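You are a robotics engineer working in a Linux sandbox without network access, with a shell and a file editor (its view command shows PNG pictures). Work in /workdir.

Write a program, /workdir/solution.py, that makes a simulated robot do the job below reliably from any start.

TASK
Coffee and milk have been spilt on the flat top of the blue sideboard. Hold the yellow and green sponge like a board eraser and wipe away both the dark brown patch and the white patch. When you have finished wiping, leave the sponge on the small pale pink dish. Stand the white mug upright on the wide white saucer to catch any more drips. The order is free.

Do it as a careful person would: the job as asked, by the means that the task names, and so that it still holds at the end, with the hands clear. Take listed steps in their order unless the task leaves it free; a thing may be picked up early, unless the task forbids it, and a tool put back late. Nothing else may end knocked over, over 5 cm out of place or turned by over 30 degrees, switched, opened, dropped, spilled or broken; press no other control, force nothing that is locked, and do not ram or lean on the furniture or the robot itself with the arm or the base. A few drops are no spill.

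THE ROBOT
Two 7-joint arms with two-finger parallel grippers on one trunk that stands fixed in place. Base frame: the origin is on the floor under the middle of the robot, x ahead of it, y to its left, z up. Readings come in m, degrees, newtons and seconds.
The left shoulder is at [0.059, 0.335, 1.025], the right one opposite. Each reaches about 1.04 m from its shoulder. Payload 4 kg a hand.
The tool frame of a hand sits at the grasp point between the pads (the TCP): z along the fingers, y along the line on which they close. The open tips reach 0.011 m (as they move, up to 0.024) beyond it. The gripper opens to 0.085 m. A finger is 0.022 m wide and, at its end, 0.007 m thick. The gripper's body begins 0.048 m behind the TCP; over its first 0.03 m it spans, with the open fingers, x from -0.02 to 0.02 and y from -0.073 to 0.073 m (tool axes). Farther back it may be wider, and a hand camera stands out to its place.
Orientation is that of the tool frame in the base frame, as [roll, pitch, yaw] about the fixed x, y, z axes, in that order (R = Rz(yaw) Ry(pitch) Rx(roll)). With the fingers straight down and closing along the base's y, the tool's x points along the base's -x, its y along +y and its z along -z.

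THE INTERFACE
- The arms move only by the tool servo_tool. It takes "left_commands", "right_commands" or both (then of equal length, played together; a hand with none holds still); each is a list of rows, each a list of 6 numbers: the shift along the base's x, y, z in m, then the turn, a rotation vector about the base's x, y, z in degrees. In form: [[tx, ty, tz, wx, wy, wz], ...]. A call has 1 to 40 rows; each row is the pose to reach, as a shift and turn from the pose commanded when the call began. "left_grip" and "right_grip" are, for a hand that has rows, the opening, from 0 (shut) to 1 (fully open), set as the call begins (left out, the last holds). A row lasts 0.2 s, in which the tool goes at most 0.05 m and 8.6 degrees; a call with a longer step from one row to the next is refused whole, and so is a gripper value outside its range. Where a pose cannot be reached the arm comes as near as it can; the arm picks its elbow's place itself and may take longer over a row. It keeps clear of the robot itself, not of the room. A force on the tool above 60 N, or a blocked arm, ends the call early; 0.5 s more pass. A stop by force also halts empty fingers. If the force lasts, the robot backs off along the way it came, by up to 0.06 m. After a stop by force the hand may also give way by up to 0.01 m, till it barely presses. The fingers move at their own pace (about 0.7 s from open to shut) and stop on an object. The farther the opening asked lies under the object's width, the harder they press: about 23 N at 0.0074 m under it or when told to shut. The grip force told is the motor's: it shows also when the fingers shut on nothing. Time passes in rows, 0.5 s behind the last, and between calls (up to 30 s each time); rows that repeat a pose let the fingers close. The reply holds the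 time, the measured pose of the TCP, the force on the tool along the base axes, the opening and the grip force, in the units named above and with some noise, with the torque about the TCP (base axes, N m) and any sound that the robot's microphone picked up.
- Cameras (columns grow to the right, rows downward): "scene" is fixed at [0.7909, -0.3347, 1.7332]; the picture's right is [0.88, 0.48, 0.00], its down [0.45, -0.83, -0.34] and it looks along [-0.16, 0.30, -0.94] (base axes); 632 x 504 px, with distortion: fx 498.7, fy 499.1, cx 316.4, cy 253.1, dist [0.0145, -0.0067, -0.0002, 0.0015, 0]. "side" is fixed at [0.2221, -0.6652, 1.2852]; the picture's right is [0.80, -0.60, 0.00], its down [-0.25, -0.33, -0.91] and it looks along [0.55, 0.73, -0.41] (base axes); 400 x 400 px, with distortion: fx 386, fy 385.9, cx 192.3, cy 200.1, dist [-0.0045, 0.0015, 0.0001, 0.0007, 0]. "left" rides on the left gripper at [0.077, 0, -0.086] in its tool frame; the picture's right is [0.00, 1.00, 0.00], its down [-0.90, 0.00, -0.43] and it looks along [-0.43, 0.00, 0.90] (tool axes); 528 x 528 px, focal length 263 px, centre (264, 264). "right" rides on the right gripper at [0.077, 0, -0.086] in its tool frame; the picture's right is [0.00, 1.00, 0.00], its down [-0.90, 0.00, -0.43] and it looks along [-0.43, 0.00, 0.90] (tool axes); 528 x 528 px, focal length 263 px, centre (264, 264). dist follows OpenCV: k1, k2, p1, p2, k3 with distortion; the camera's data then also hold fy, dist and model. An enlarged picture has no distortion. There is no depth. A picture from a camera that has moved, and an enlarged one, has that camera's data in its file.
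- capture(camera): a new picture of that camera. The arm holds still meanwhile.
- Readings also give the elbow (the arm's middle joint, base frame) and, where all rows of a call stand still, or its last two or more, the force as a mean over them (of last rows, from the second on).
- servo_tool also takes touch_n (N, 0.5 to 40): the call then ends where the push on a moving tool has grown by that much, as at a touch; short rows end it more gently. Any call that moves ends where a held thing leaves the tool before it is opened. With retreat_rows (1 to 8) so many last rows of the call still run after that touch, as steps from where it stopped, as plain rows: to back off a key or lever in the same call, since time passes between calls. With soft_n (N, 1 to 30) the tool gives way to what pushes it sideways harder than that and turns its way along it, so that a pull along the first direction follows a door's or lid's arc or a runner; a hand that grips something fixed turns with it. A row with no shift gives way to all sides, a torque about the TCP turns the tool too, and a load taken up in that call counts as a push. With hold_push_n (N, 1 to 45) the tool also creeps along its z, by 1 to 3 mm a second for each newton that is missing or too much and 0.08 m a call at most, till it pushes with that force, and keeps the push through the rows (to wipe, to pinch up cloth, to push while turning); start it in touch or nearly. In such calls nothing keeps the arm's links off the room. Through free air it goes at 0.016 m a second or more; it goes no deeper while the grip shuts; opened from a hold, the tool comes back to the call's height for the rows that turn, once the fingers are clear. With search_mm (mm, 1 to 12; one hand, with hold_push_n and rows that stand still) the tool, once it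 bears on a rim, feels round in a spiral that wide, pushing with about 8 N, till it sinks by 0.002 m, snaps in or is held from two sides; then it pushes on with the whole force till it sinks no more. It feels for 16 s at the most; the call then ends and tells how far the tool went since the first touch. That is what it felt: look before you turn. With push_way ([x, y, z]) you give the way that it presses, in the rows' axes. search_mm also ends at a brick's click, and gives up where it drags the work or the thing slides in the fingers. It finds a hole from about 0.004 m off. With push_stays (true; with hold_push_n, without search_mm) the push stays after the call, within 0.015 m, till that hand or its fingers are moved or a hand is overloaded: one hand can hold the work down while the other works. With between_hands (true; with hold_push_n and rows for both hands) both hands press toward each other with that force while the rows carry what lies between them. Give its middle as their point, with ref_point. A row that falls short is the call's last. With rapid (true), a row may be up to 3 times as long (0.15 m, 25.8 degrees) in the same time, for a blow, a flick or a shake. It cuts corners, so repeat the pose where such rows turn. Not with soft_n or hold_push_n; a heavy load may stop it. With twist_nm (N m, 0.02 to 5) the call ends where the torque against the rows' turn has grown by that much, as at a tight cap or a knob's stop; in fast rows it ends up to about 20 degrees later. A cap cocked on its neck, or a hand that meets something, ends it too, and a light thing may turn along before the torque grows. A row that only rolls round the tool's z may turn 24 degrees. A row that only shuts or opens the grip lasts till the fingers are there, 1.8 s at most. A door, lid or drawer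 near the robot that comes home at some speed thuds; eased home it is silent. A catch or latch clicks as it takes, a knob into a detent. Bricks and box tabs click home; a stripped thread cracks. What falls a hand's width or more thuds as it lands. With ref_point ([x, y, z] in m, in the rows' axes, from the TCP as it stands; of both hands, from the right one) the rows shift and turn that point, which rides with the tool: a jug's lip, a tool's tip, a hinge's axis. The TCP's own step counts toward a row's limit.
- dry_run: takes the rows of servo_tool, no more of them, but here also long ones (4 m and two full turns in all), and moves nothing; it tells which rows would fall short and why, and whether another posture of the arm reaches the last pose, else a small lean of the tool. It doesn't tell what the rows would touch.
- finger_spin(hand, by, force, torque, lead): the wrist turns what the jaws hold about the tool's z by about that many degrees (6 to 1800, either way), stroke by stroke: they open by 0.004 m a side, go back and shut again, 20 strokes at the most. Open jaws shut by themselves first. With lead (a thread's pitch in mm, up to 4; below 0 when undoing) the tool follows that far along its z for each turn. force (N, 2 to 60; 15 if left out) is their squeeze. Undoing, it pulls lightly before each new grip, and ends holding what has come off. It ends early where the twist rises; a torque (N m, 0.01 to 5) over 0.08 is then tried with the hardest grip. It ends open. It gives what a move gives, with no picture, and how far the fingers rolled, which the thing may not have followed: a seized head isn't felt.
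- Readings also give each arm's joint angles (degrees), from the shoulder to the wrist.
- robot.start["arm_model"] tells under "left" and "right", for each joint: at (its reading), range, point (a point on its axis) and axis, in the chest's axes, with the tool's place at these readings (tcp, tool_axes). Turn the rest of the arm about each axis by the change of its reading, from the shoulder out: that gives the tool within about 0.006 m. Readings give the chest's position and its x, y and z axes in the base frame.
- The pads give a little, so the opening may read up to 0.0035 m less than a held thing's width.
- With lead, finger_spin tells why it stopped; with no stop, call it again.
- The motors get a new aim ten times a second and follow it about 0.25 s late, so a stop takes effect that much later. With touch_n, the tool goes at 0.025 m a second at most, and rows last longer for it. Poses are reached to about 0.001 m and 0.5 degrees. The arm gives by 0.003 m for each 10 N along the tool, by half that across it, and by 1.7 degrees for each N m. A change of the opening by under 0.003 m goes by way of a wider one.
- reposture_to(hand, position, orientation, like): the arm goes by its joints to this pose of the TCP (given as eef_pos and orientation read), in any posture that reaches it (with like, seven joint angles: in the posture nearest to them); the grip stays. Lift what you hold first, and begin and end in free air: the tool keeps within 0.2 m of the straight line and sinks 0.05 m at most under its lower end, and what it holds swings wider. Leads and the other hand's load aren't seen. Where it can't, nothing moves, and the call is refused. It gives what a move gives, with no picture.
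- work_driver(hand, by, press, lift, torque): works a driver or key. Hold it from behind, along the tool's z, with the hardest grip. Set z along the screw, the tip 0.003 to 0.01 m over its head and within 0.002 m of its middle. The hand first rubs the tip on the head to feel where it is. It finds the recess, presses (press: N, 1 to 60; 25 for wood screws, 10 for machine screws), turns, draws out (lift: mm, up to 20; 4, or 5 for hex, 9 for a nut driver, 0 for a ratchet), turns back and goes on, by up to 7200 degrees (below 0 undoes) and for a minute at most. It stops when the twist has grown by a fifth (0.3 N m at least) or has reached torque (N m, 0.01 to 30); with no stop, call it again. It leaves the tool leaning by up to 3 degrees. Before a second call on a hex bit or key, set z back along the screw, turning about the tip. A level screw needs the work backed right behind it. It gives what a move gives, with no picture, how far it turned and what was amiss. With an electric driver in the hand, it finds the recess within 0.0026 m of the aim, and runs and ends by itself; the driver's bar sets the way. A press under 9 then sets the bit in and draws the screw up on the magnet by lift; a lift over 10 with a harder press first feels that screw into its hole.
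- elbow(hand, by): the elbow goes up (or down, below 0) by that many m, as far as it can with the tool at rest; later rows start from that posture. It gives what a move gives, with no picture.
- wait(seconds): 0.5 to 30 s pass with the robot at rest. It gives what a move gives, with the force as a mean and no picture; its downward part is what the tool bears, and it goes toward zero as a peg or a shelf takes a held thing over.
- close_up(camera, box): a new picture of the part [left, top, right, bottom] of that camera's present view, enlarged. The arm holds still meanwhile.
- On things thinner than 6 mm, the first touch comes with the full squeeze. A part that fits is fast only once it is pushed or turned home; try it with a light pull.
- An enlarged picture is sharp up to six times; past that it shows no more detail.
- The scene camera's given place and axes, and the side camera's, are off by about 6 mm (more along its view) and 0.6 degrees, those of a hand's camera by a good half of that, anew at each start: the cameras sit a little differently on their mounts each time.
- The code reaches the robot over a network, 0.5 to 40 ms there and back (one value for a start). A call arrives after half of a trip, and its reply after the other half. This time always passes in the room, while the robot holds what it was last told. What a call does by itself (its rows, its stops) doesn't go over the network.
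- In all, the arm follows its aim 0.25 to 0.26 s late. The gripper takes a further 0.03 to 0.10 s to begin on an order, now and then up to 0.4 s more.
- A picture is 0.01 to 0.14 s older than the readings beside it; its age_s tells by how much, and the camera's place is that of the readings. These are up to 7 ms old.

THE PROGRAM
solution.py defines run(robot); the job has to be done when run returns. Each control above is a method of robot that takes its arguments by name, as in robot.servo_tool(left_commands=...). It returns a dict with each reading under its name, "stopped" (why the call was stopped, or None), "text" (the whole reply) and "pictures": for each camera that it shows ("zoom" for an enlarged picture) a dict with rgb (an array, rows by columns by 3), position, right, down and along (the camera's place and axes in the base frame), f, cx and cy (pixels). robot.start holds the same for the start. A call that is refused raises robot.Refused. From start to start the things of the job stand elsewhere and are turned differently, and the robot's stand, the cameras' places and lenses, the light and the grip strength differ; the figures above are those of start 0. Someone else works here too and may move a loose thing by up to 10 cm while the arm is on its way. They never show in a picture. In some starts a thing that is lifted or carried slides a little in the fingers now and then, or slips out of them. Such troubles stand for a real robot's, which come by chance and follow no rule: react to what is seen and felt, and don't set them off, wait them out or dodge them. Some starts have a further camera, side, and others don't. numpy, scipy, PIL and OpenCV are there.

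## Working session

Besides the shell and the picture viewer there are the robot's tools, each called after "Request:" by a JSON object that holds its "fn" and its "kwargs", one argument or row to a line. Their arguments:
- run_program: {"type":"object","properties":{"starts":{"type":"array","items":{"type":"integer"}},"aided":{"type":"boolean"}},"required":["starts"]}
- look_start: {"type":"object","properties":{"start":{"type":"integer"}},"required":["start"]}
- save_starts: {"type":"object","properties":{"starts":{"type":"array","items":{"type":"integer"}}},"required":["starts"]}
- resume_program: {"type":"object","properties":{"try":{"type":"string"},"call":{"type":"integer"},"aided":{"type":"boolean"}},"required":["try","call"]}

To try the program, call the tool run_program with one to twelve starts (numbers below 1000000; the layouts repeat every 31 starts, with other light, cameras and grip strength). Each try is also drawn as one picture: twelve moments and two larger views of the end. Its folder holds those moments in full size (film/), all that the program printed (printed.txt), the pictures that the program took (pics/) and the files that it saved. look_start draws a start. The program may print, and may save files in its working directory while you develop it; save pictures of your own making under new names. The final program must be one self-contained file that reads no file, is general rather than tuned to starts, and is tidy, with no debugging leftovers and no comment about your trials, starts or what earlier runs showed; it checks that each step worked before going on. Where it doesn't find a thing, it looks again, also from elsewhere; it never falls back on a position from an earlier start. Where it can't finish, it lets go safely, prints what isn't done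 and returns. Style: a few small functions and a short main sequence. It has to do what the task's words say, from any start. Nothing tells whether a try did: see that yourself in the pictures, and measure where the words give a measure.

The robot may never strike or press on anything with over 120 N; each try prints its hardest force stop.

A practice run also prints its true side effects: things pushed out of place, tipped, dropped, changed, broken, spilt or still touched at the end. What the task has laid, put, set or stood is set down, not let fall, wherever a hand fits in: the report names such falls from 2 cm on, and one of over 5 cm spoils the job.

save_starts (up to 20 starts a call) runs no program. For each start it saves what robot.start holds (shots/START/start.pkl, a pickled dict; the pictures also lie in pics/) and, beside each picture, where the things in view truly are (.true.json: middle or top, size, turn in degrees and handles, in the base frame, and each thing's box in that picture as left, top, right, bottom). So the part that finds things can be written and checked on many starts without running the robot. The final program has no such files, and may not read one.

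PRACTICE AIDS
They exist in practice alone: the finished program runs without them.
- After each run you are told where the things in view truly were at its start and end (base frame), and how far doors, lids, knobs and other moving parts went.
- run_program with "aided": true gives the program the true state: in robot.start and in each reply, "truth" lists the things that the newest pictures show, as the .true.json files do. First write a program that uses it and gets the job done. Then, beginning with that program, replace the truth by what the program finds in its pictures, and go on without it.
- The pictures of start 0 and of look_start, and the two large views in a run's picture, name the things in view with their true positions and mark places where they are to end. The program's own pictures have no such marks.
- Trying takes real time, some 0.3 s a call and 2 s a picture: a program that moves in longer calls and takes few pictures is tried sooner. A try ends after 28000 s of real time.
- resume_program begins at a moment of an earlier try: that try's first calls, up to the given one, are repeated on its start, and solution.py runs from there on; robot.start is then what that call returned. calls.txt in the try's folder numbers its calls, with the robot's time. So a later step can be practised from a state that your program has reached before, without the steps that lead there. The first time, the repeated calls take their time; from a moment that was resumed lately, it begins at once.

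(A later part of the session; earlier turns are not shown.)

```bash
cd /workdir && cat build.sh && wc -l dev/*.py && cat dev/p1_vision.py
```

```text
#!/bin/bash
cd /workdir
cat dev/p1_vision.py dev/p2_scene.py dev/p3_act.py > dev/clean.py
cat dev/clean.py dev/hook.py > solution.py
if [ -n "$1" ]; then echo "FAULT = $1" >> solution.py; cat dev/fault.py >> solution.py; fi
python3 -m py_compile solution.py && wc -l dev/clean.py
   766 dev/clean.py
    10 dev/data.py
    20 dev/e1.py
    31 dev/e2.py
    21 dev/e3.py
    22 dev/e4.py
    27 dev/e5.py
    17 dev/fault.py
    54 dev/hook.py
    66 dev/lib0.py
   266 dev/p1_vision.py
   115 dev/p2_scene.py
   385 dev/p3_act.py
    29 dev/summ.py
    13 dev/t_end.py
    26 dev/t_plan.py
     8 dev/t_res.py
    29 dev/t_scene.py
     6 dev/t_seat.py
     8 dev/t_tilt.py
    31 dev/t_vis.py
    61 dev/v1.py
    16 dev/vw.py
  2027 total
"""Stand the mug on the saucer, wipe both spills away and leave the sponge on the dish.

A thing's place is [x, y, z of its foot, yaw, tilt about x, tilt about y].
A hand's pose is [x, y, z, twist, lean, heading]: the fingers lean from straight down toward
the heading, with the hand's camera on top. Lengths are in metres and angles in degrees.
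"""
from collections import Counter, namedtuple
from contextlib import suppress

import cv2
import numpy as np
from scipy import ndimage
from scipy.optimize import least_squares
from scipy.spatial.transform import Rotation

TOP = 0.80
CLUTTER_HEIGHT = 0.075
CELL = 0.0025
SIDE = {"left": 1, "right": -1}
OTHER = {"left": "right", "right": "left"}
SPILLS = ("coffee", "milk")
UP = np.array([0, 0, 1.0, 0, 0, 0])
MIDDLE = np.array([0.72, 0])
LOOKOUTS = [(0.59, 0.22, 1.168, 28), (0.62, 0.33, 1.12, 30), (0.62, 0.13, 1.10, 35), (0.52, 0.28, 1.2, 30)]


class Setback(Exception):
    """A step did not work; the job goes on from a fresh look."""


# ---------------------------------------------------------------- shapes

def grid(*axes):
    return np.stack(np.meshgrid(*axes, indexing="ij"), -1).reshape(-1, len(axes)).astype(float)


def ring(radius, z, count=36, start=0, end=360):
    angles = np.radians(np.linspace(start, end, count + 1))
    return np.c_[radius * np.cos(angles), radius * np.sin(angles), np.full(count + 1, z)]


def edges(*lines):
    """Cut lines into short pieces. Seen in a picture, the brighter side lies to their left."""
    return np.concatenate([np.stack([line[:-1], line[1:]], 1) for line in lines])


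def mirrored(pieces):
    return np.concatenate([pieces, (pieces * [1, -1, 1])[:, ::-1]])


def tilt_of(places):
    return Rotation.from_rotvec(places[..., [4, 5, 3]] * [1, 1, 0], degrees=True)


def placed(points, places):
    """Points of a thing in the base frame, once for each of its places."""
    places = np.atleast_2d(places).astype(float)
    turns = tilt_of(places) * Rotation.from_rotvec(places[:, 3:4] * [0, 0, 1], degrees=True)
    moved = points.reshape(-1, 3) @ turns.inv().as_matrix() + places[:, None, :3]
    return moved.reshape(-1, *points.shape)


def bearing(way):
    return np.degrees(np.arctan2(way[..., 1], way[..., 0]))


def distance(a, b):
    return np.linalg.norm(a[..., :2] - b[..., :2], axis=-1)


def largest(mask):
    blobs, _ = ndimage.label(mask)
    return mask & (blobs == np.bincount(blobs[mask], minlength=1).argmax())


def boxed(mask):
    """The smallest rectangle round the largest blob, filled."""
    cells = np.argwhere(largest(mask))[:, ::-1].astype(np.int32)
    corners = np.rint(cv2.boxPoints(cv2.minAreaRect(cells))).astype(np.int32)
    return cv2.fillConvexPoly(np.zeros(mask.shape, np.uint8), corners, int(mask.any())) > 0


def turn_of(poses):
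    angles = poses[..., 3:] * [1, -1, 1] + [180, 0, 0]
    return Rotation.from_euler("xyz", angles, degrees=True).as_matrix()


def pose_of(position, orientation):
    roll, pitch, yaw = np.transpose(orientation)
    return np.concatenate([position, np.transpose([roll % 360 - 180, -pitch, yaw])], -1)


MAP = grid(np.arange(0.4, 1.1, CELL), np.arange(-0.85, 0.85, CELL), [TOP]).reshape(-1, 680, 3)
YAWS = np.arange(0, 360, 3)
HANDLE_RADIUS = 0.0055
HANDLE = np.array([[44, 0, 83], [51, 0, 83], [58, 0, 83], [64, 0, 82], [69, 0, 77], [70, 0, 69],
                   [70, 0, 60], [70, 0, 51], [70, 0, 42], [67, 0, 34], [59, 0, 29], [51, 0, 27],
                   [44, 0, 26]]) / 1000
HANDLE_SKIN = np.concatenate([HANDLE + HANDLE_RADIUS * way for way in np.r_[np.eye(3), -np.eye(3)]])
SPONGE_RIM = np.concatenate([ring(0.006, 0, 3, a, a + 90) + [x, y, 0] for a, x, y in (
    (0, 0.039, 0.024), (90, -0.039, 0.024), (180, -0.039, -0.024), (270, 0.039, -0.024))])
SOLID = {
    "mug": np.concatenate([ring(0.039, z, 20) for z in (0, 0.035, 0.07, 0.097)] + [HANDLE_SKIN]),
    "saucer": np.r_[ring(0.076, 0.02), ring(0.07, 0.01), ring(0.04, 0.008, 12)],
    "dish": np.r_[ring(0.047, 0.027, 24), ring(0.061, 0.018, 24), ring(0.03, 0, 12)],
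    "sponge": grid(np.linspace(-0.045, 0.045, 7), np.linspace(-0.03, 0.03, 5), [0, 0.032]),
}
OUTLINE = {
    "mug": np.r_[edges(ring(0.039, 0.097, 24), ring(0.035, 0.097, 24)[::-1],
                       ring(0.0365, 0.003, 12, 100, 260)),
                 mirrored(edges(np.linspace([-0.005, 0.039, 0.087], [-0.005, 0.039, 0.01], 9)))],
    "saucer": edges(ring(0.075, 0.017, 48)),
    "dish": edges(ring(0.0462, 0.021, 48)),
}
CORE = {"mug": np.r_[ring(0.028, 0.01, 4), ring(0.028, 0.097, 4)],
        "saucer": ring(0.062, 0.017, 8), "dish": ring(0.039, 0.021, 16)}
GOOD_MATCH = {"mug": 0.36, "saucer": 0.45, "dish": 0.3, "sponge": 0.6}
LEVEL_MATCH = {"mug": 0.45, "sponge": 0.73}
SUPPORT = {"mug": "saucer", "sponge": "dish"}
SEAT = {"mug": 0.006, "sponge": 0.026}
SLACK = {"mug": 0.008, "sponge": 0.018}
PADS = mirrored(edges(*[np.linspace(a, b, count) / 1000 for a, b, count in (
    ([11, 43.7, 8], [11, 43.7, -26.5], 9), ([11, 48.8, -26.5], [11, 48.8, 2], 7),
    ([11, 43.7, -26.5], [11, 48.8, -26.5], 5), ([-11, 42.5, -26.5], [-11, 42.5, 8], 9),
    ([-8, 42.5, 11], [8, 42.5, 11], 7))]))


# ---------------------------------------------------------------- seeing

class View:
    """A hand camera's picture, with the camera's mounting error and colour cast taken out."""

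    def __init__(self, picture, shift=0.0, white=0.0):
        self.origin = picture["position"] + shift
        self.axes = np.array([picture["right"], picture["down"], picture["along"]])
        self.focal = picture["f"]
        self.centre = np.array([picture["cx"], picture["cy"]]) - 0.5
        self.log = np.log(picture["rgb"].astype(np.float32) + 20)
        self.colour = cv2.GaussianBlur(self.log, (0, 0), 0.8) - white
        self.blueness = self.colour[..., 2] - self.colour[..., 0]
        self.blue = self.blueness > 0.24
        self.pink = (self.colour[..., 0] - self.colour[..., 1] > 0.027) & (self.blueness > -0.12)
        self.clear = np.zeros(self.blue.shape, bool)
        self.clear[2:285, 2:-2] = self.clear[285:405, 200:328] = True

    def pixels(self, points):
        local = (points - self.origin) @ self.axes.T
        return self.centre + self.focal * local[..., :2] / np.maximum(local[..., 2:], 1e-3)

    def raised(self, points, height):
        """Where the lines of sight to the points pass so much higher."""
        sight = self.origin - points
        return points + sight * (height / sight[..., 2])[..., None]

    def at(self, image, points):
        column, row = np.moveaxis(np.rint(self.pixels(points)).astype(int), -1, 0)
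        return image[row.clip(0, image.shape[0] - 1), column.clip(0, image.shape[1] - 1)]

    def edge_match(self, pieces, blur=1, channel=0):
        """From -1 to 1 for each piece: how clearly the picture shows it as an edge."""
        smooth = cv2.GaussianBlur(self.log[..., channel], (0, 0), blur)
        slope = np.dstack(np.gradient(smooth)) * blur
        slope /= np.linalg.norm(slope, axis=2, keepdims=True) + 0.05
        slope[[0, -1]] = slope[:, [0, -1]] = 0
        slope = self.at(slope, pieces.mean(-2))
        way = self.pixels(pieces[..., 1, :]) - self.pixels(pieces[..., 0, :])
        across = slope[..., 1] * way[..., 1] - slope[..., 0] * way[..., 0]
        return across / (np.linalg.norm(way, axis=-1) + 1e-9)

    def silhouette(self, points, margin=0):
        mask = np.zeros(self.blue.shape, np.uint8)
        hull = cv2.convexHull(self.pixels(points).clip(-2000, 2000).astype(np.int32))
        cv2.fillConvexPoly(mask, hull, 1)
        return cv2.dilate(mask, np.ones((2 * margin + 1,) * 2, np.uint8)) > 0


def calibrate(picture, pose):
    """The camera's mounting error in tool axes, from the open pads, and its reading of white."""
    view, shift = View(picture), np.zeros(3)
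    for step, count, blur in ((0.0012, 10, 2), (0.00025, 5, 1)):
        shifts = shift + grid(*[np.arange(-count, count + 1) * step] * 3)
        pads = (PADS - shifts[:, None, None]) @ turn_of(pose).T + pose[:3]
        match = view.edge_match(pads, blur, channel=2).mean(1)
        shift = shifts[match.argmax()]
    if match.max() < 0.55:
        raise Setback("a hand camera does not show its own fingers clearly")
    upper = view.colour[:285].reshape(-1, 3)
    return shift, np.median(upper[upper[:, 0] > np.percentile(upper[:, 0], 85)], 0)


def best_fit(view, name, places, shown, blur):
    """The one of the places where a round thing's outline fits best, and how well."""
    places[:, 3] = bearing(places[:, :3] - view.origin)
    pieces = placed(OUTLINE[name], places)
    seen = view.at(shown, pieces.mean(2))
    if name == "mug":
        depth = 0.097 - OUTLINE[name][..., 2].mean(1)
        rims = placed(0.097 * UP[None, :3], places)
        seen &= (depth < 0.001) | (distance(view.raised(pieces.mean(2), depth), rims) > 0.04)
    match = (seen * view.edge_match(pieces, blur)).sum(1)
    match /= np.maximum(seen.sum(1), 0.6 * seen.shape[1])
    return places[match.argmax()], match.max()


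def leaning_on(saucer, spots):
    """Places of a mug that leans inward on the saucer's slope or outward from its rim."""
    spots = spots[distance(spots, saucer) < 0.115]
    outward, tilt = np.radians(grid(bearing(spots - saucer), np.arange(-12, 37, 6))).T
    places = np.repeat(spots, len(tilt) // max(len(spots), 1), 0)
    places[:, 2] = TOP + 0.002 + 0.036 * abs(np.sin(tilt))
    places[:, 4:] = np.degrees(tilt * [-np.sin(outward), np.cos(outward)]).T
    return places


def find_round(view, name, places, shown, leaning):
    """Search the places for a round thing, then refine; a leaning mug is swung about its rim."""
    places = places[view.at(view.clear & ~view.blue, places[:, :3] + [0, 0, 0.02])]
    core = placed(CORE[name], places)
    pink = view.at(shown & view.pink, core).sum(1) > view.at(shown & ~view.pink, core).sum(1)
    places = places[~view.at(view.blue, core).any(1) & (pink == (name == "dish"))]
    if not len(places):
        return None, 0
    place, _ = best_fit(view, name, places, shown, 2)
    steps = np.arange(-4, 5)
    if leaning:
        swings = grid(steps * 0.0015, steps * 0.0015, [0], [0], steps * 2, steps * 2)
        swings[:, :2] -= tilt_of(swings).apply(0.097 * UP[:3])[:, :2]
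        place, _ = best_fit(view, name, place + swings, shown, 1.5)
    return best_fit(view, name, place + grid(steps * 0.0007, steps * 0.0007, *[[0]] * 4), shown, 1)


def handle_match(view, mug):
    """For each of the YAWS, how much the picture speaks for the handle pointing that way."""
    middle = placed(edges(HANDLE), grid(*mug[:3, None], YAWS, *mug[4:, None]))
    points = middle.mean(2)
    aside = np.cross(middle[:, :, 1] - middle[:, :, 0], points - view.origin)[:, :, None]
    aside *= HANDLE_RADIUS / np.linalg.norm(aside, axis=-1, keepdims=True)
    match = np.minimum(abs(view.edge_match(middle + aside)), abs(view.edge_match(middle - aside)))
    body = view.silhouette(placed(np.r_[ring(0.04, 0), ring(0.04, 0.097)], mug)[0])
    hidden = view.at(body, points) & (distance(points, view.origin) > distance(mug, view.origin))
    shown = ~hidden & view.at(view.clear, points)
    return (shown * np.where(view.at(view.blue, points), -1, match - 0.1)).sum(1)


def find_sponge(view, leaning):
    """The place of a block whose silhouette fits the green and yellow blob, and how well."""
    red, green, blue = np.moveaxis(view.colour, -1, 0)
    mask = (green - blue > 0.17) & ((green - red > 0.1) | (green - blue > 0.3) & (red > -0.85))
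    pixels = np.argwhere(largest(ndimage.binary_closing(mask, iterations=2)))[:, ::-1]
    if len(pixels) < 200:
        return None, 0
    ray = np.r_[(pixels.mean(0) - view.centre) / view.focal, 1] @ view.axes
    middle = view.origin + ray * (TOP + 0.025 - view.origin[2]) / ray[2]
    ways = ring(1, 0, 24)[:, :2].T
    extent = (pixels @ ways).max(0)
    block = np.r_[SPONGE_RIM + [0, 0, 0.002], SPONGE_RIM + [0, 0, 0.031]]
    free = np.array([0.001, 0.001, 0.001, 1, leaning, leaning])

    def misfit(values):
        return (view.pixels(placed(block, values * free)[0]) @ ways).max(0) - extent

    guesses = grid(*middle[:2, None] * 1000, [TOP * 1000], [-60, 0, 60], *[[-15, 15][:1 + leaning]] * 2)
    fit = min((least_squares(misfit, guess, max_nfev=30) for guess in guesses), key=lambda fit: fit.cost)
    error = fit.fun.std() * np.linalg.norm(middle - view.origin) / view.focal
    place = fit.x * free
    return place, (-0.025 < place[2] - TOP < 0.055) * (1 - error / 0.0036)
```

```bash
cd /workdir && cat dev/p2_scene.py
```

```text
class Scene:
    """What the views show: the top, the wall, the things of the job, the patches and clutter.

    From the scene before it keeps the patches, and a saucer or dish that its load now covers.
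    """

    def __init__(self, views, before=None):
        self.views, self.things, self.patches = views, {}, {}
        self.clutter, self.handle_votes = np.zeros((0, 3)), 0
        blue = np.any([view.at(view.blue & view.clear, MAP) for view in views], 0)
        top = boxed(ndimage.binary_opening(blue, iterations=3))
        if top.sum() * CELL ** 2 < 0.15:
            raise Setback("the blue top is not in view")
        self.wall = MAP[top][:, 0].max() - 0.005
        self.inset = ndimage.distance_transform_edt(top) * CELL
        if before:
            self.things = {name: place for name, place in before.things.items() if name not in SUPPORT}
        seen = [name for name in ("sponge", "saucer", "mug", "dish") if self.locate(name, views)]
        for name, support in SUPPORT.items():
            if support not in seen and self.offset(name) > 0.12:
                self.things.pop(support, None)
        self.sort_rest(~blue & (self.inset > 0.015))
        self.patches.update(before.patches if before else {})

    def shown(self, view, names=SOLID, margin=3):
        """The part of the picture that neither the fingers nor the named things cover."""
        covers = [view.silhouette(placed(SOLID[name], place)[0], margin)
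                  for name, place in self.things.items() if name in names]
        return view.clear & ~np.any(covers, 0)

    def seat(self, name):
        return np.r_[self.things[SUPPORT[name]][:2], TOP + SEAT[name]]

    def offset(self, name):
        """How far the mug or the sponge is from its seat."""
        known = name in self.things and SUPPORT[name] in self.things
        return np.linalg.norm(self.things[name][:3] - self.seat(name)) if known else np.inf

    def obstacles(self, but):
        solids = [placed(SOLID[name], place)[0] for name, place in self.things.items() if name != but]
        return np.concatenate(solids + [self.clutter])

    def sightings(self, name, views, spots, leaning):
        """(match, view, place) for each view that shows the thing at one of the spots."""
        if name == "mug" and "saucer" in self.things:
            spots = spots + np.outer(distance(spots, self.things["saucer"]) < 0.04, SEAT[name] * UP)
            spots = leaning_on(self.things["saucer"], spots) if leaning else spots
        for view in views if len(spots) else ():
            if name == "sponge":
                place, match = find_sponge(view, leaning)
            else:
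                shown = self.shown(view, set(SUPPORT) - {name}, 2)
                place, match = find_round(view, name, spots, shown, leaning)
            if match > GOOD_MATCH[name] and distance(spots, place).min() < 0.015:
                yield match, view, place

    def locate(self, name, views, within=None):
        """Find a thing, anywhere or near its last place; tell whether it was found."""
        spots = np.pad(MAP[self.inset > 0], ((0, 0), (0, 3)))
        if within:
            spots = spots[distance(spots, self.things[name]) < within]
        found = list(self.sightings(name, views, spots, False))
        if name in LEVEL_MATCH and all(match < LEVEL_MATCH[name] for match, _, _ in found):
            found = list(self.sightings(name, views, spots, True)) or found
        if not found:
            return False
        matches, views, places = map(np.array, zip(*found))
        weights = matches ** 2 / [np.linalg.norm(p[:3] - v.origin) for v, p in zip(views, places)]
        best = places[weights.argmax()].copy()
        agree = distance(places, best) < 0.02
        best[:3] = np.average(places, 0, weights * agree)[:3]
        if name == "mug":
            self.handle_votes += sum(map(handle_match, views[agree], places[agree]))
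            best[3] = YAWS[self.handle_votes.argmax()]
        elif name == "sponge" and not best[4:].any():
            best[2] = TOP + SEAT[name] * (best[2] > TOP + SEAT[name] / 2)
        self.things[name] = best
        return True

    def sort_rest(self, odd):
        """Sort what is neither blue nor a known thing: large is clutter, small is a patch."""
        shown = [(view, self.shown(view)) for view in self.views]
        odd &= np.any([view.at(mask, MAP) for view, mask in shown], 0)
        pale = np.any([view.at(mask & (view.colour[..., 0] > -0.6), MAP) for view, mask in shown], 0)
        lids = MAP + [0, 0, CLUTTER_HEIGHT]
        tall = np.any([view.at(mask & ~view.blue, lids) for view, mask in shown], 0)
        blobs, count = ndimage.label(ndimage.binary_opening(odd, iterations=2))
        for blob in sorted((blobs == label + 1 for label in range(count)), key=np.sum):
            area = blob.sum() * CELL ** 2
            if area > 0.007:
                box = boxed(blob & tall)
                rim = lids[box & ~ndimage.binary_erosion(box)][::3]
                lid = lids[::8, ::8][box[::8, ::8]]
                self.clutter = np.r_[self.clutter, lid, rim, rim - [0, 0, 0.04]]
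            elif area > 0.0005:
                self.patches["milk" if pale[blob].mean() > 0.5 else "coffee"] = MAP[blob]

    def is_stained(self, patch, view):
        """Whether any of the patch looks less blue than the top around it, even as a thin film."""
        shown = self.shown(view)
        around = MAP[distance(MAP, patch.mean(0)) < 0.085]
        clean = view.at(view.blueness, around)[view.at(shown & view.blue, around)]
        limit = 0.89 * np.median(clean) if len(clean) else 0
        return view.at(shown & (view.blueness < limit), patch).sum() > 12

    def is_wiped(self, name):
        patch = self.patches.get(name)
        return patch is not None and not any(self.is_stained(patch, view) for view in self.views)

    def left_to_do(self):
        """The names of what is not yet as the job wants it."""
        return ([name for name in SPILLS if not self.is_wiped(name)]
                + [name for name in SUPPORT if self.offset(name) > SLACK[name]])
```

```bash
cd /workdir && cat dev/p3_act.py; cat dev/hook.py dev/fault.py
```

```text
# ---------------------------------------------------------------- planning

HAND = np.array([[[-11, 42.5, -30], [11, 55, 12]], [[-20, 44, -60], [20, 75, -25]],
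                 [[-20, 32, -60], [20, 75, -36]], [[-20, -75, -100], [20, 75, -47]],
                 [[-38, -38, -100], [38, 38, -78]], [[-56, -20, -150], [98, 20, -85]],
                 [[-47, -47, -350], [47, 47, -100]]]) / 1000
BULK = {"mug": np.array([[[-39, -18, 0], [39, 18, 97]], [[-18, -39, 0], [18, 39, 97]],
                         [[-31, -31, 0], [31, 31, 97]], [[39, -6, 20], [76, 6, 89]]]) / 1000,
        "sponge": np.array([[[-48, -36, -6], [48, 36, 50]]]) / 1000}
HEADINGS = np.arange(-90, 91, 5)
LEANS = {"mug": np.arange(10, 76, 5), "sponge": np.arange(0, 51, 5)}
HOLD = {"mug": 0.076, "sponge": 0.032}
PALM = 0.042
SQUEEZE = {"mug": 0.066, "sponge": 0.041}
Grip = namedtuple("Grip", "hand name height lean yaw")


def gap(poses, boxes, obstacles, wall, floor=TOP):
    """For each pose, the least gap from its boxes (mirrored in y) to obstacles, wall and floor."""
    turns = turn_of(poses)
    local = (obstacles - poses[:, None, :3]) @ turns
    local[..., 1] = abs(local[..., 1])
    gaps = [np.maximum(low - local, local - high).max(2).min(1) for low, high in boxes]
    corners = np.concatenate([grid(*box.T) for box in boxes])
    x, _, z = (turns @ np.r_[corners, corners * [1, -1, 1]].T + poses[:, :3, None]).swapaxes(0, 1)
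    return np.min(gaps + [wall - x.max(1), z.min(1) - floor], 0)


def wrist(poses):
    return poses[..., :3] - 0.31 * turn_of(poses)[..., 2]


def strain(hand, poses, obstacles, wall, grip=None):
    """How awkward each pose is: 1 or more where it is out of reach or touches something."""
    shoulder = np.array([0.059, 0.335 * SIDE[hand], 1.025])
    spare = 0.735 - np.linalg.norm(wrist(poses) - shoulder, axis=1)
    askew = poses[:, 5] - bearing(poses[:, :3] - shoulder)
    room = gap(poses, HAND[1:] if grip else HAND, obstacles, wall)
    if grip:
        loads = poses * [1, 1, 1, 0, 0, 1] + [0, 0, -grip.height, 180, 0, grip.yaw]
        room = np.minimum(room, gap(loads, BULK[grip.name], obstacles, wall + 0.005, 0))
    return np.exp(-spare / 0.015) + np.exp(-room / 0.006) + (askew / 200) ** 2


def holding_at(spots, height, leans, headings=HEADINGS):
    """Hand poses that hold a thing upright with its foot at each of the spots."""
    return np.concatenate([grid([x], [y], [z + height], [0], leans, headings) for x, y, z in spots])


def grasping(holds, place):
    """Hand poses meant for a level thing at the origin, moved and tilted to the thing's place."""
    turns = tilt_of(place) * Rotation.from_matrix(turn_of(holds))
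    return pose_of(place[:3] + tilt_of(place).apply(holds[..., :3]), turns.as_euler("xyz", degrees=True))


def backed(pose, way):
    """The pose drawn back along the fingers; from 0.1 m on, also raised above all things."""
    back = pose - np.r_[way * turn_of(pose)[:, 2], 0, 0, 0]
    back[2] = max(back[2], TOP + 0.15 * (way >= 0.1))
    return back


def ways_to_hold(name, yaw):
    """The holds that fit a thing, and the points of it that the hand must not run into."""
    if name == "mug":
        holds = grid([0], [0], HOLD[name] + np.arange(4) * 0.004, [0], LEANS[name], HEADINGS)
        lean, depth = np.radians(holds[:, 4]), 0.097 - holds[:, 2]
        return holds[0.039 * np.sin(lean) + depth * np.cos(lean) < PALM], HANDLE_SKIN
    headings = (yaw + np.r_[-20:21:5, 160:201:5] + 180) % 360 - 180
    twists = [0, -8, 8, -15, 15]
    return grid([0], [0], [HOLD[name]], twists, LEANS[name], headings[abs(headings) < 115]), SOLID[name]


def rate_holds(scene, name, hand, goals):
    """(cost, hand, hold) for each way to take a thing; the cost counts the goals to be reached."""
    place, others, leans = scene.things[name], scene.obstacles(name), LEANS[name]
    holds, own = ways_to_hold(name, place[3])
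    cost = strain(hand, grasping(holds, place), np.r_[others, placed(own, place)[0]], scene.wall)
    holds, cost = holds[cost < 1], cost[cost < 1]
    cost += ((holds[:, 4] - 30) / 120) ** 2 + abs(holds[:, 3]) / 8 + 25 * holds[:, 2]
    for goal in goals:
        there = strain(hand, holding_at([goal], HOLD[name], leans), others, scene.wall)
        there = there.reshape(len(leans), -1).min(1)
        cost += np.interp(holds[:, 4], leans, np.where(there < 1, there, 3))
    return [(value, hand, hold) for value, hold in zip(cost, holds)]


def plan_grasp(arms, scene, name, hands, goals):
    ways = [way for hand in hands for way in rate_holds(scene, name, hand, goals)]
    ways.sort(key=lambda way: way[0])
    for _, hand, hold in ways[:5] + ways[5:100:5]:
        pose = grasping(hold, scene.things[name])
        if arms.can_reach(hand, backed(pose, 0.11), pose, pose + 0.03 * UP):
            return hand, hold, pose
    raise Setback(f"no hand gets at the {name}")


def plan_seat(scene, grip, spots, avoid=()):
    """The hand pose that best sets the held thing down on one of the spots, or None."""
    poses = holding_at(spots, grip.height, [grip.lean], HEADINGS[::2])
    obstacles = np.concatenate([scene.obstacles(grip.name), *avoid])
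    cost = np.maximum(strain(grip.hand, poses + 0.025 * UP, obstacles, scene.wall, grip),
                      strain(grip.hand, poses, obstacles, scene.wall))
    best = (cost + 9 * (cost > 1) + 3 * distance(poses, MIDDLE)).argmin()
    return poses[best] if cost[best] <= 1 else None


def plan_carry(scene, grip, start, goal):
    """The lowest way, straight or with one bend, on which hand and load pass all things."""
    obstacles, ways = scene.obstacles(grip.name), []
    aside = np.r_[np.cross(goal[:3] - start[:3], UP[:3]), 0, 0, 0] / (distance(start, goal) + 0.01)
    for lift, bend in grid([0.03, 0.045, 0.06, 0.09, 0.125], [0, -0.04, 0.04, -0.09, 0.09, -0.15, 0.15]):
        way = np.array([start, (start + goal) / 2 + bend * aside, goal])
        way[:, 2:5] = TOP + grip.height + lift, 0, grip.lean
        cost = strain(grip.hand, between(way, 0.02), obstacles, scene.wall, grip)
        ways.append((cost.max() + cost.mean() + 20 * lift + 2 * abs(bend), cost.max(), way))
    _, worst, way = min(ways, key=lambda entry: entry[0])
    if worst > 2:
        raise Setback(f"there is no free way for the {grip.name}")
    return way


def plan_strokes(scene, grip, patch):
    """The turning points of strokes across the patch, in three lanes, as wide as there is room."""
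    middle, scales, plans = (patch.min(0) + patch.max(0)) / 2, np.linspace(1, 0, 9), []
    for heading in HEADINGS[::2]:
        along, across, _ = abs(placed(patch - middle, [0, 0, 0, -heading, 0, 0])[0]).max(0)
        ends = grid([-1, 0, 1], [-1, 1], [0]) * [max(along - 0.025, 0.01), across + 0.012, 0]
        spots = placed(ends[:, None] * scales[:, None], np.r_[middle, heading, 0, 0]).reshape(-1, 3)
        poses = holding_at(spots, grip.height, [grip.lean], [heading])
        cost = strain(grip.hand, poses, scene.obstacles(grip.name), scene.wall, grip)
        widest = (cost.reshape(len(ends), -1) < 0.4).argmax(1)
        chosen = widest + np.arange(len(ends)) * len(scales)
        if cost[chosen].max() < 0.4:
            plans.append((cost[chosen].mean() - scales[widest].sum(), poses[chosen]))
    if not plans:
        raise Setback("the sponge, as it is held, does not get at a patch")
    return min(plans, key=lambda plan: plan[0])[1]


# ---------------------------------------------------------------- moving

def span(change):
    """The size of a change of pose, with 150 degrees counted as 1 m."""
    return max(np.linalg.norm(change[:3]), np.linalg.norm(change[3:]) / 150)


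def between(poses, step):
    """The poses after the first, with more put in so that no step is longer than given."""
    poses = np.array(poses)
    poses[:, 5] = np.unwrap(poses[:, 5], period=360)
    return np.concatenate([np.linspace(a, b, int(span(b - a) / step) + 2)[1:]
                           for a, b in zip(poses, poses[1:])])


def rows(start, poses):
    turns = Rotation.from_matrix(turn_of(poses) @ turn_of(start).T).as_rotvec(degrees=True)
    return np.c_[poses[:, :3] - start[:3], turns].tolist()


class Arms:
    """The robot, moved by poses; every call is checked for a stop and for a lost load."""

    def __init__(self, robot):
        self.robot, self.readings, self.grip, self.cameras = robot, robot.start, None, {}
        self.aim = {hand: self.pose(hand) for hand in SIDE}

    def pose(self, hand):
        return pose_of(self.readings[hand + "_eef_pos"], self.readings[hand + "_orientation"])

    def can_reach(self, hand, *poses):
        reply = self.robot.dry_run(**{hand + "_commands": rows(self.aim[hand], np.array(poses))})
        return "every row is in reach" in reply["text"]

    def send(self, hand, poses, **options):
        commands = {hand + "_commands": rows(self.aim[hand], poses)}
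        self.readings = self.robot.servo_tool(**commands, **options)
        stopped = self.readings["stopped"]
        self.aim[hand] = self.pose(hand) if stopped else (poses[-1] + 180) % 360 - 180
        if self.grip and self.readings[self.grip.hand + "_grip_force"] < 1.5:
            name, self.grip = self.grip.name, None
            raise Setback(f"the {name} is not in the fingers")
        if stopped and "touch_n" not in options:
            raise Setback(stopped)
        return bool(stopped)

    def follow(self, hand, poses, step, **options):
        """Go through the poses; with touch_n, tell whether something was touched on the way."""
        path = between([self.aim[hand], *poses, poses[-1], poses[-1]], step)
        return any(self.send(hand, part, **options) for part in np.array_split(path, len(path) // 40 + 1))

    def move(self, hand, *poses, step=0.04):
        """Go through the poses and make sure that the hand is at the last one."""
        for way, allowed in ((poses, 0.003), (poses[-1:], 0.01)):
            self.follow(hand, way, step)
            if span((self.pose(hand) - poses[-1]) * [1, 1, 1, 0.4, 0.4, 0.4]) < allowed:
                return
            self.aim[hand] = self.pose(hand)
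        raise Setback(f"the {hand} hand fell short of its aim")

    def set_opening(self, hand, width):
        self.send(hand, np.tile(self.aim[hand], (6, 1)), **{hand + "_grip": width / 0.085})

    def make_way(self, busy, *poses):
        """Bring the other hand to where it is clear of the busy one's poses and sees them."""
        side, poses = -SIDE[busy], np.array([self.aim[busy], *poses])
        out = max((side * poses[:, 1]).max() + 0.36, (side * wrist(poses)[:, 1]).max() + 0.28)
        self.move(OTHER[busy], np.array([0.57, side * min(out, 0.65), 1.17, 0, 28, -15 * side]))

    def view(self, hand):
        picture, pose = self.robot.capture(camera=hand)["pictures"][hand], self.pose(hand)
        if hand not in self.cameras:
            self.cameras[hand] = calibrate(picture, pose)
        shift, white = self.cameras[hand]
        return View(picture, turn_of(pose) @ shift, white)


# ---------------------------------------------------------------- steps

def turn_cameras_up(arms):
    """Start both hands on their half turn, in the sense that their wrists have room for."""
    for hand in SIDE:
        model = arms.robot.start["arm_model"][hand]
        heading = 90 * np.sign(model["at"][6] * model["axis"][6][2])
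        arms.move(hand, np.r_[arms.pose(hand)[:2], 1.12, 0, 0, heading])


def survey(arms, before):
    """Look over the top with both hands, from other places too while something is missing."""
    scenes = []
    for x, y, z, lean in LOOKOUTS:
        for hand in sorted(SIDE, key=lambda hand: SIDE[hand] * arms.aim[hand][1]):
            arms.move(hand, np.array([x, y * SIDE[hand], z, 0, lean, 0]))
        scenes.append(Scene([arms.view(hand) for hand in SIDE], before))
        if len(scenes[-1].things) == len(SOLID) and len(scenes[-1].patches) == len(SPILLS):
            break
    return max(scenes, key=lambda scene: (len(scene.things), len(scene.patches)))


def look_closer(arms, scene, hand, name):
    if not scene.locate(name, [arms.view(hand)], within=0.025):
        raise Setback(f"the {name} is no longer where it was")


def take(arms, scene, name, spots=()):
    """Grasp a thing so that it can reach the spots and its seat; look twice more on the way in."""
    if not {name, SUPPORT[name]} <= set(scene.things):
        raise Setback(f"the {name} or the {SUPPORT[name]} is not to be seen")
    goals = [*spots, scene.seat(name)]
    hand, hold, grasp = plan_grasp(arms, scene, name, SIDE, goals)
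    arms.make_way(hand, backed(grasp, 0.11))
    arms.move(hand, backed(grasp, 0.11))
    look_closer(arms, scene, hand, name)
    hand, hold, grasp = plan_grasp(arms, scene, name, [hand], goals)
    arms.move(hand, backed(grasp, 0.11), backed(grasp, 0.06))
    look_closer(arms, scene, hand, name)
    grasp = grasping(hold, scene.things[name])
    if arms.follow(hand, [backed(grasp, 0.055), grasp], 0.01, touch_n=4):
        raise Setback(f"the open hand met something on its way to the {name}")
    arms.grip = Grip(hand, name, hold[2], hold[4], scene.things[name][3] - hold[5] if name == "mug" else 0)
    arms.set_opening(hand, SQUEEZE[name])
    if hold[3]:
        put_aside(arms, scene)


def carry(arms, scene, goal):
    """Bring the held thing to just above a pose; the mug goes slowly and stops at any touch."""
    hand = arms.grip.hand
    way = plan_carry(scene, arms.grip, arms.aim[hand], goal)
    arms.make_way(hand, *way)
    if arms.grip.name == "mug":
        arms.move(hand, way[0], step=0.02)
        weight = -arms.readings[hand + "_contact_force"][2]
        if weight < 1.2 or arms.follow(hand, way[1:], 0.02, touch_n=2):
            raise Setback("the mug does not hang free in the fingers")
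        way = way[-1:]
    arms.move(hand, *way, step=0.02)


def touch_down(arms):
    """Lower the held thing till it bears on something; tell how high above the top that is."""
    hand, name, height = arms.grip[:3]
    low = arms.aim[hand].copy()
    low[2] = TOP + height - 0.012
    arms.follow(hand, [low], 0.01, touch_n=3 if name == "mug" else 2)
    return arms.pose(hand)[2] - height - TOP


def let_go(arms):
    """Set down what is held, open the fingers and draw low hands back."""
    if arms.grip:
        with suppress(Setback):
            touch_down(arms)
    arms.grip = None
    for hand in SIDE:
        if arms.readings[hand + "_gripper_width"] < 0.082:
            arms.set_opening(hand, 0.085)
        pose = arms.aim[hand]
        if pose[2] < TOP + 0.145:
            arms.move(hand, backed(pose, 0.06), backed(pose, 0.11), step=0.015)


def put_aside(arms, scene):
    """Bring the held thing over a free spot near the middle, to be set down and taken anew."""
    spots = MAP[::16, ::16][scene.inset[::16, ::16] > 0.06]
    flat = [placed(SOLID[name], scene.things[name])[0] for name in SUPPORT.values() if name in scene.things]
    avoid = [points + [0, 0, 0.03] for points in flat + [patch[::10] for patch in scene.patches.values()]]
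    goal = plan_seat(scene, arms.grip, spots[distance(spots, MIDDLE) < 0.22], avoid)
    if goal is not None:
        carry(arms, scene, goal)
    raise Setback(f"the {arms.grip.name} has to be taken anew")


def hover(arms, scene):
    """Bring the held thing over its saucer or dish, following it if it has been moved."""
    grip = arms.grip
    for _ in range(4):
        seat = scene.seat(grip.name)
        goal = plan_seat(scene, grip, [seat])
        if goal is None:
            break
        carry(arms, scene, goal)
        arms.make_way(grip.hand)
        pose, view = arms.pose(grip.hand), arms.view(OTHER[grip.hand])
        scene.things[grip.name] = np.r_[pose[:2], pose[2] - grip.height, pose[5] + grip.yaw, 0, 0]
        scene.locate(SUPPORT[grip.name], [view], within=0.13)
        if distance(scene.seat(grip.name), seat) < SLACK[grip.name]:
            scene.things[SUPPORT[grip.name]][:2] = seat[:2]
            return view
    put_aside(arms, scene)


def scrub(arms, scene, patch):
    hand = arms.grip.hand
    strokes = plan_strokes(scene, arms.grip, patch)
    carry(arms, scene, strokes[0])
    if not -0.005 < touch_down(arms) < 0.017:
        raise Setback("the sponge does not lie flat on the top")
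    strokes[:, 2] = arms.aim[hand][2]
    arms.follow(hand, np.tile(strokes, (3, 1)), 0.016, hold_push_n=6, push_way=[0, 0, -1])
    arms.aim[hand][2] = arms.pose(hand)[2] - 0.002


def bring_mug(arms, scene):
    take(arms, scene, "mug")
    hover(arms, scene)


def wipe_and_bring_sponge(arms, scene, patches):
    """Wipe till nothing shows of the patches any more, and end over the dish."""
    take(arms, scene, "sponge", [patch.mean(0) for patch in patches])
    for _ in range(3):
        for patch in sorted(patches, key=lambda patch: -distance(patch.mean(0), scene.things["dish"])):
            scrub(arms, scene, patch)
        view = hover(arms, scene)
        patches = [patch for patch in patches if scene.is_stained(patch, view)]
        if not patches:
            return


def run(robot):
    arms, scene, undone, tries = Arms(robot), None, [*SPILLS, *SUPPORT], Counter()
    with suppress(Setback, robot.Refused):
        turn_cameras_up(arms)
    for _ in range(16):
        try:
            let_go(arms)
            scene = survey(arms, scene)
            undone = scene.left_to_do()
            stains = [scene.patches[name] for name in scene.patches if name in undone and tries["sponge"] < 5]
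            if "mug" in undone and tries["mug"] < 6:
                tries["mug"] += 1
                bring_mug(arms, scene)
            elif stains or "sponge" in undone and tries["sponge"] < 8:
                tries["sponge"] += 1
                wipe_and_bring_sponge(arms, scene, stains)
            else:
                break
        except (Setback, robot.Refused) as trouble:
            print("Setback:", trouble)
    with suppress(Setback, robot.Refused):
        let_go(arms)
    print("Not done: " + ", ".join(undone) if undone else "Done.")


# ======== development hook
import pickle as _pk, time as _tm, traceback as _tb
_run = run
_LOG = []
_VIEWS = []
_TRUTH = {}
def _log(*a):
    _LOG.append(' '.join(str(x) for x in a))
class _Spy:
    def __init__(s, r): s.r = r; s.start = r.start; s.Refused = r.Refused; s.n = 0
    def __getattr__(s, name):
        def call(**kw):
            rep = getattr(s.r, name)(**kw); s.n += 1
            for t in rep.get('truth') or []: _TRUTH[t['name']] = t
            if name == 'servo_tool':
                h = 'left' if 'left_commands' in kw else 'right'
                _log('  #%d' % s.n, 't', rep['clock'], h[0], len(kw[h + '_commands']), {k: v for k, v in kw.items() if 'commands' not in k} or '', rep[h + '_eef_pos'], rep[h + '_orientation'], 'F', rep[h + '_contact_force'], 'T', rep[h + '_ft_torque'], 'w', rep[h + '_gripper_width'], rep[h + '_grip_force'], rep['stopped'] or '', [l for l in rep['text'].split('\n') if 'sound' in l.lower() or 'heard' in l.lower()] or '')
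            elif name == 'dry_run': _log('  #%d' % s.n, 'dry', rep['text'][:200].replace('\n', ' '))
            else: _log('  #%d' % s.n, name, kw)
            return rep
        return call
def _wrap(name, show=lambda r, a: ''):
    f = globals()[name]
    def g(*a, **k):
        _log('>', name); t = _tm.process_time(); r = f(*a, **k); _log('<', name, '%.1fs' % (_tm.process_time() - t), show(r, a)); return r
    globals()[name] = g
np.set_printoptions(precision=3, suppress=True, linewidth=250)
for _n in ('plan_grasp', 'plan_seat', 'plan_carry', 'plan_strokes', 'touch_down'): _wrap(_n, lambda r, a: str(r).replace('\n', ''))
for _n in ('take', 'hover', 'scrub', 'let_go', 'put_aside'): _wrap(_n)
_wrap('survey', lambda r, a: (r.things, [(n, p.mean(0)[:2], len(p)) for n, p in r.patches.items()], r.left_to_do()))
_loc = Scene.locate
def _locate(s, name, views, *a, **k):
    r = _loc(s, name, views, *a, **k); _log('    locate', name, r, s.things.get(name)); return r
Scene.locate = _locate
_fr, _fs = find_round, find_sponge
def find_round(view, name, *a):
    r = _fr(view, name, *a); _log('      ', name, r[0], '%.2f' % r[1]); return r
def find_sponge(view, *a):
    r = _fs(view, *a); _log('       sponge', r[0], '%.2f' % r[1]); return r
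_V = View
class View(_V):
    def __init__(s, picture, shift=0.0, white=0.0):
        _V.__init__(s, picture, shift, white)
        if np.ndim(shift): _VIEWS.append(dict(picture=picture, shift=shift, white=white, truth=dict(_TRUTH))); _log('    view', len(_VIEWS) - 1, ' '.join(k[-4:] + str(v['centre'] + ([v['yaw'], v['tilt']] if 'yaw' in v else [])).replace(' ', '') for k, v in _TRUTH.items() if 'drawer' not in k))
_print = print
def print(*a):
    _log('PRINT', *a); _print(*a)
def run(robot):
    try: _run(_Spy(robot))
    except Exception: _log(_tb.format_exc()); _print(_tb.format_exc())
    finally:
        open('log.txt', 'w').write('\n'.join(_LOG)); _pk.dump(_VIEWS, open('views.pkl', 'wb'))

# ======== fault injection
import random as _rnd
_N = Counter(); _carry = carry
def carry(arms, scene, goal):
    name, hand = arms.grip.name, arms.grip.hand
    near = distance(goal, scene.seat(name)) < 0.005
    if near and not _N[name] and name in FAULT:
        _N[name] += 1
        way = plan_carry(scene, arms.grip, arms.aim[hand], goal)
        arms.make_way(hand, *way)
        path = between(way, 0.004); d = _rnd.uniform(*FAULT[name])
        k = abs(distance(path, goal) - d).argmin()
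        arms.move(hand, *([way[0], way[1]] if k > len(path) / 2 else [way[0]]), path[k], step=0.02)
        print('drop', name, 'at %.3f' % d, 'lift %.3f' % (path[k][2] - TOP - arms.grip.height))
        arms.set_opening(hand, 0.0795 if name == 'mug' else 0.064); raise Setback('slack')
    _carry(arms, scene, goal)
```

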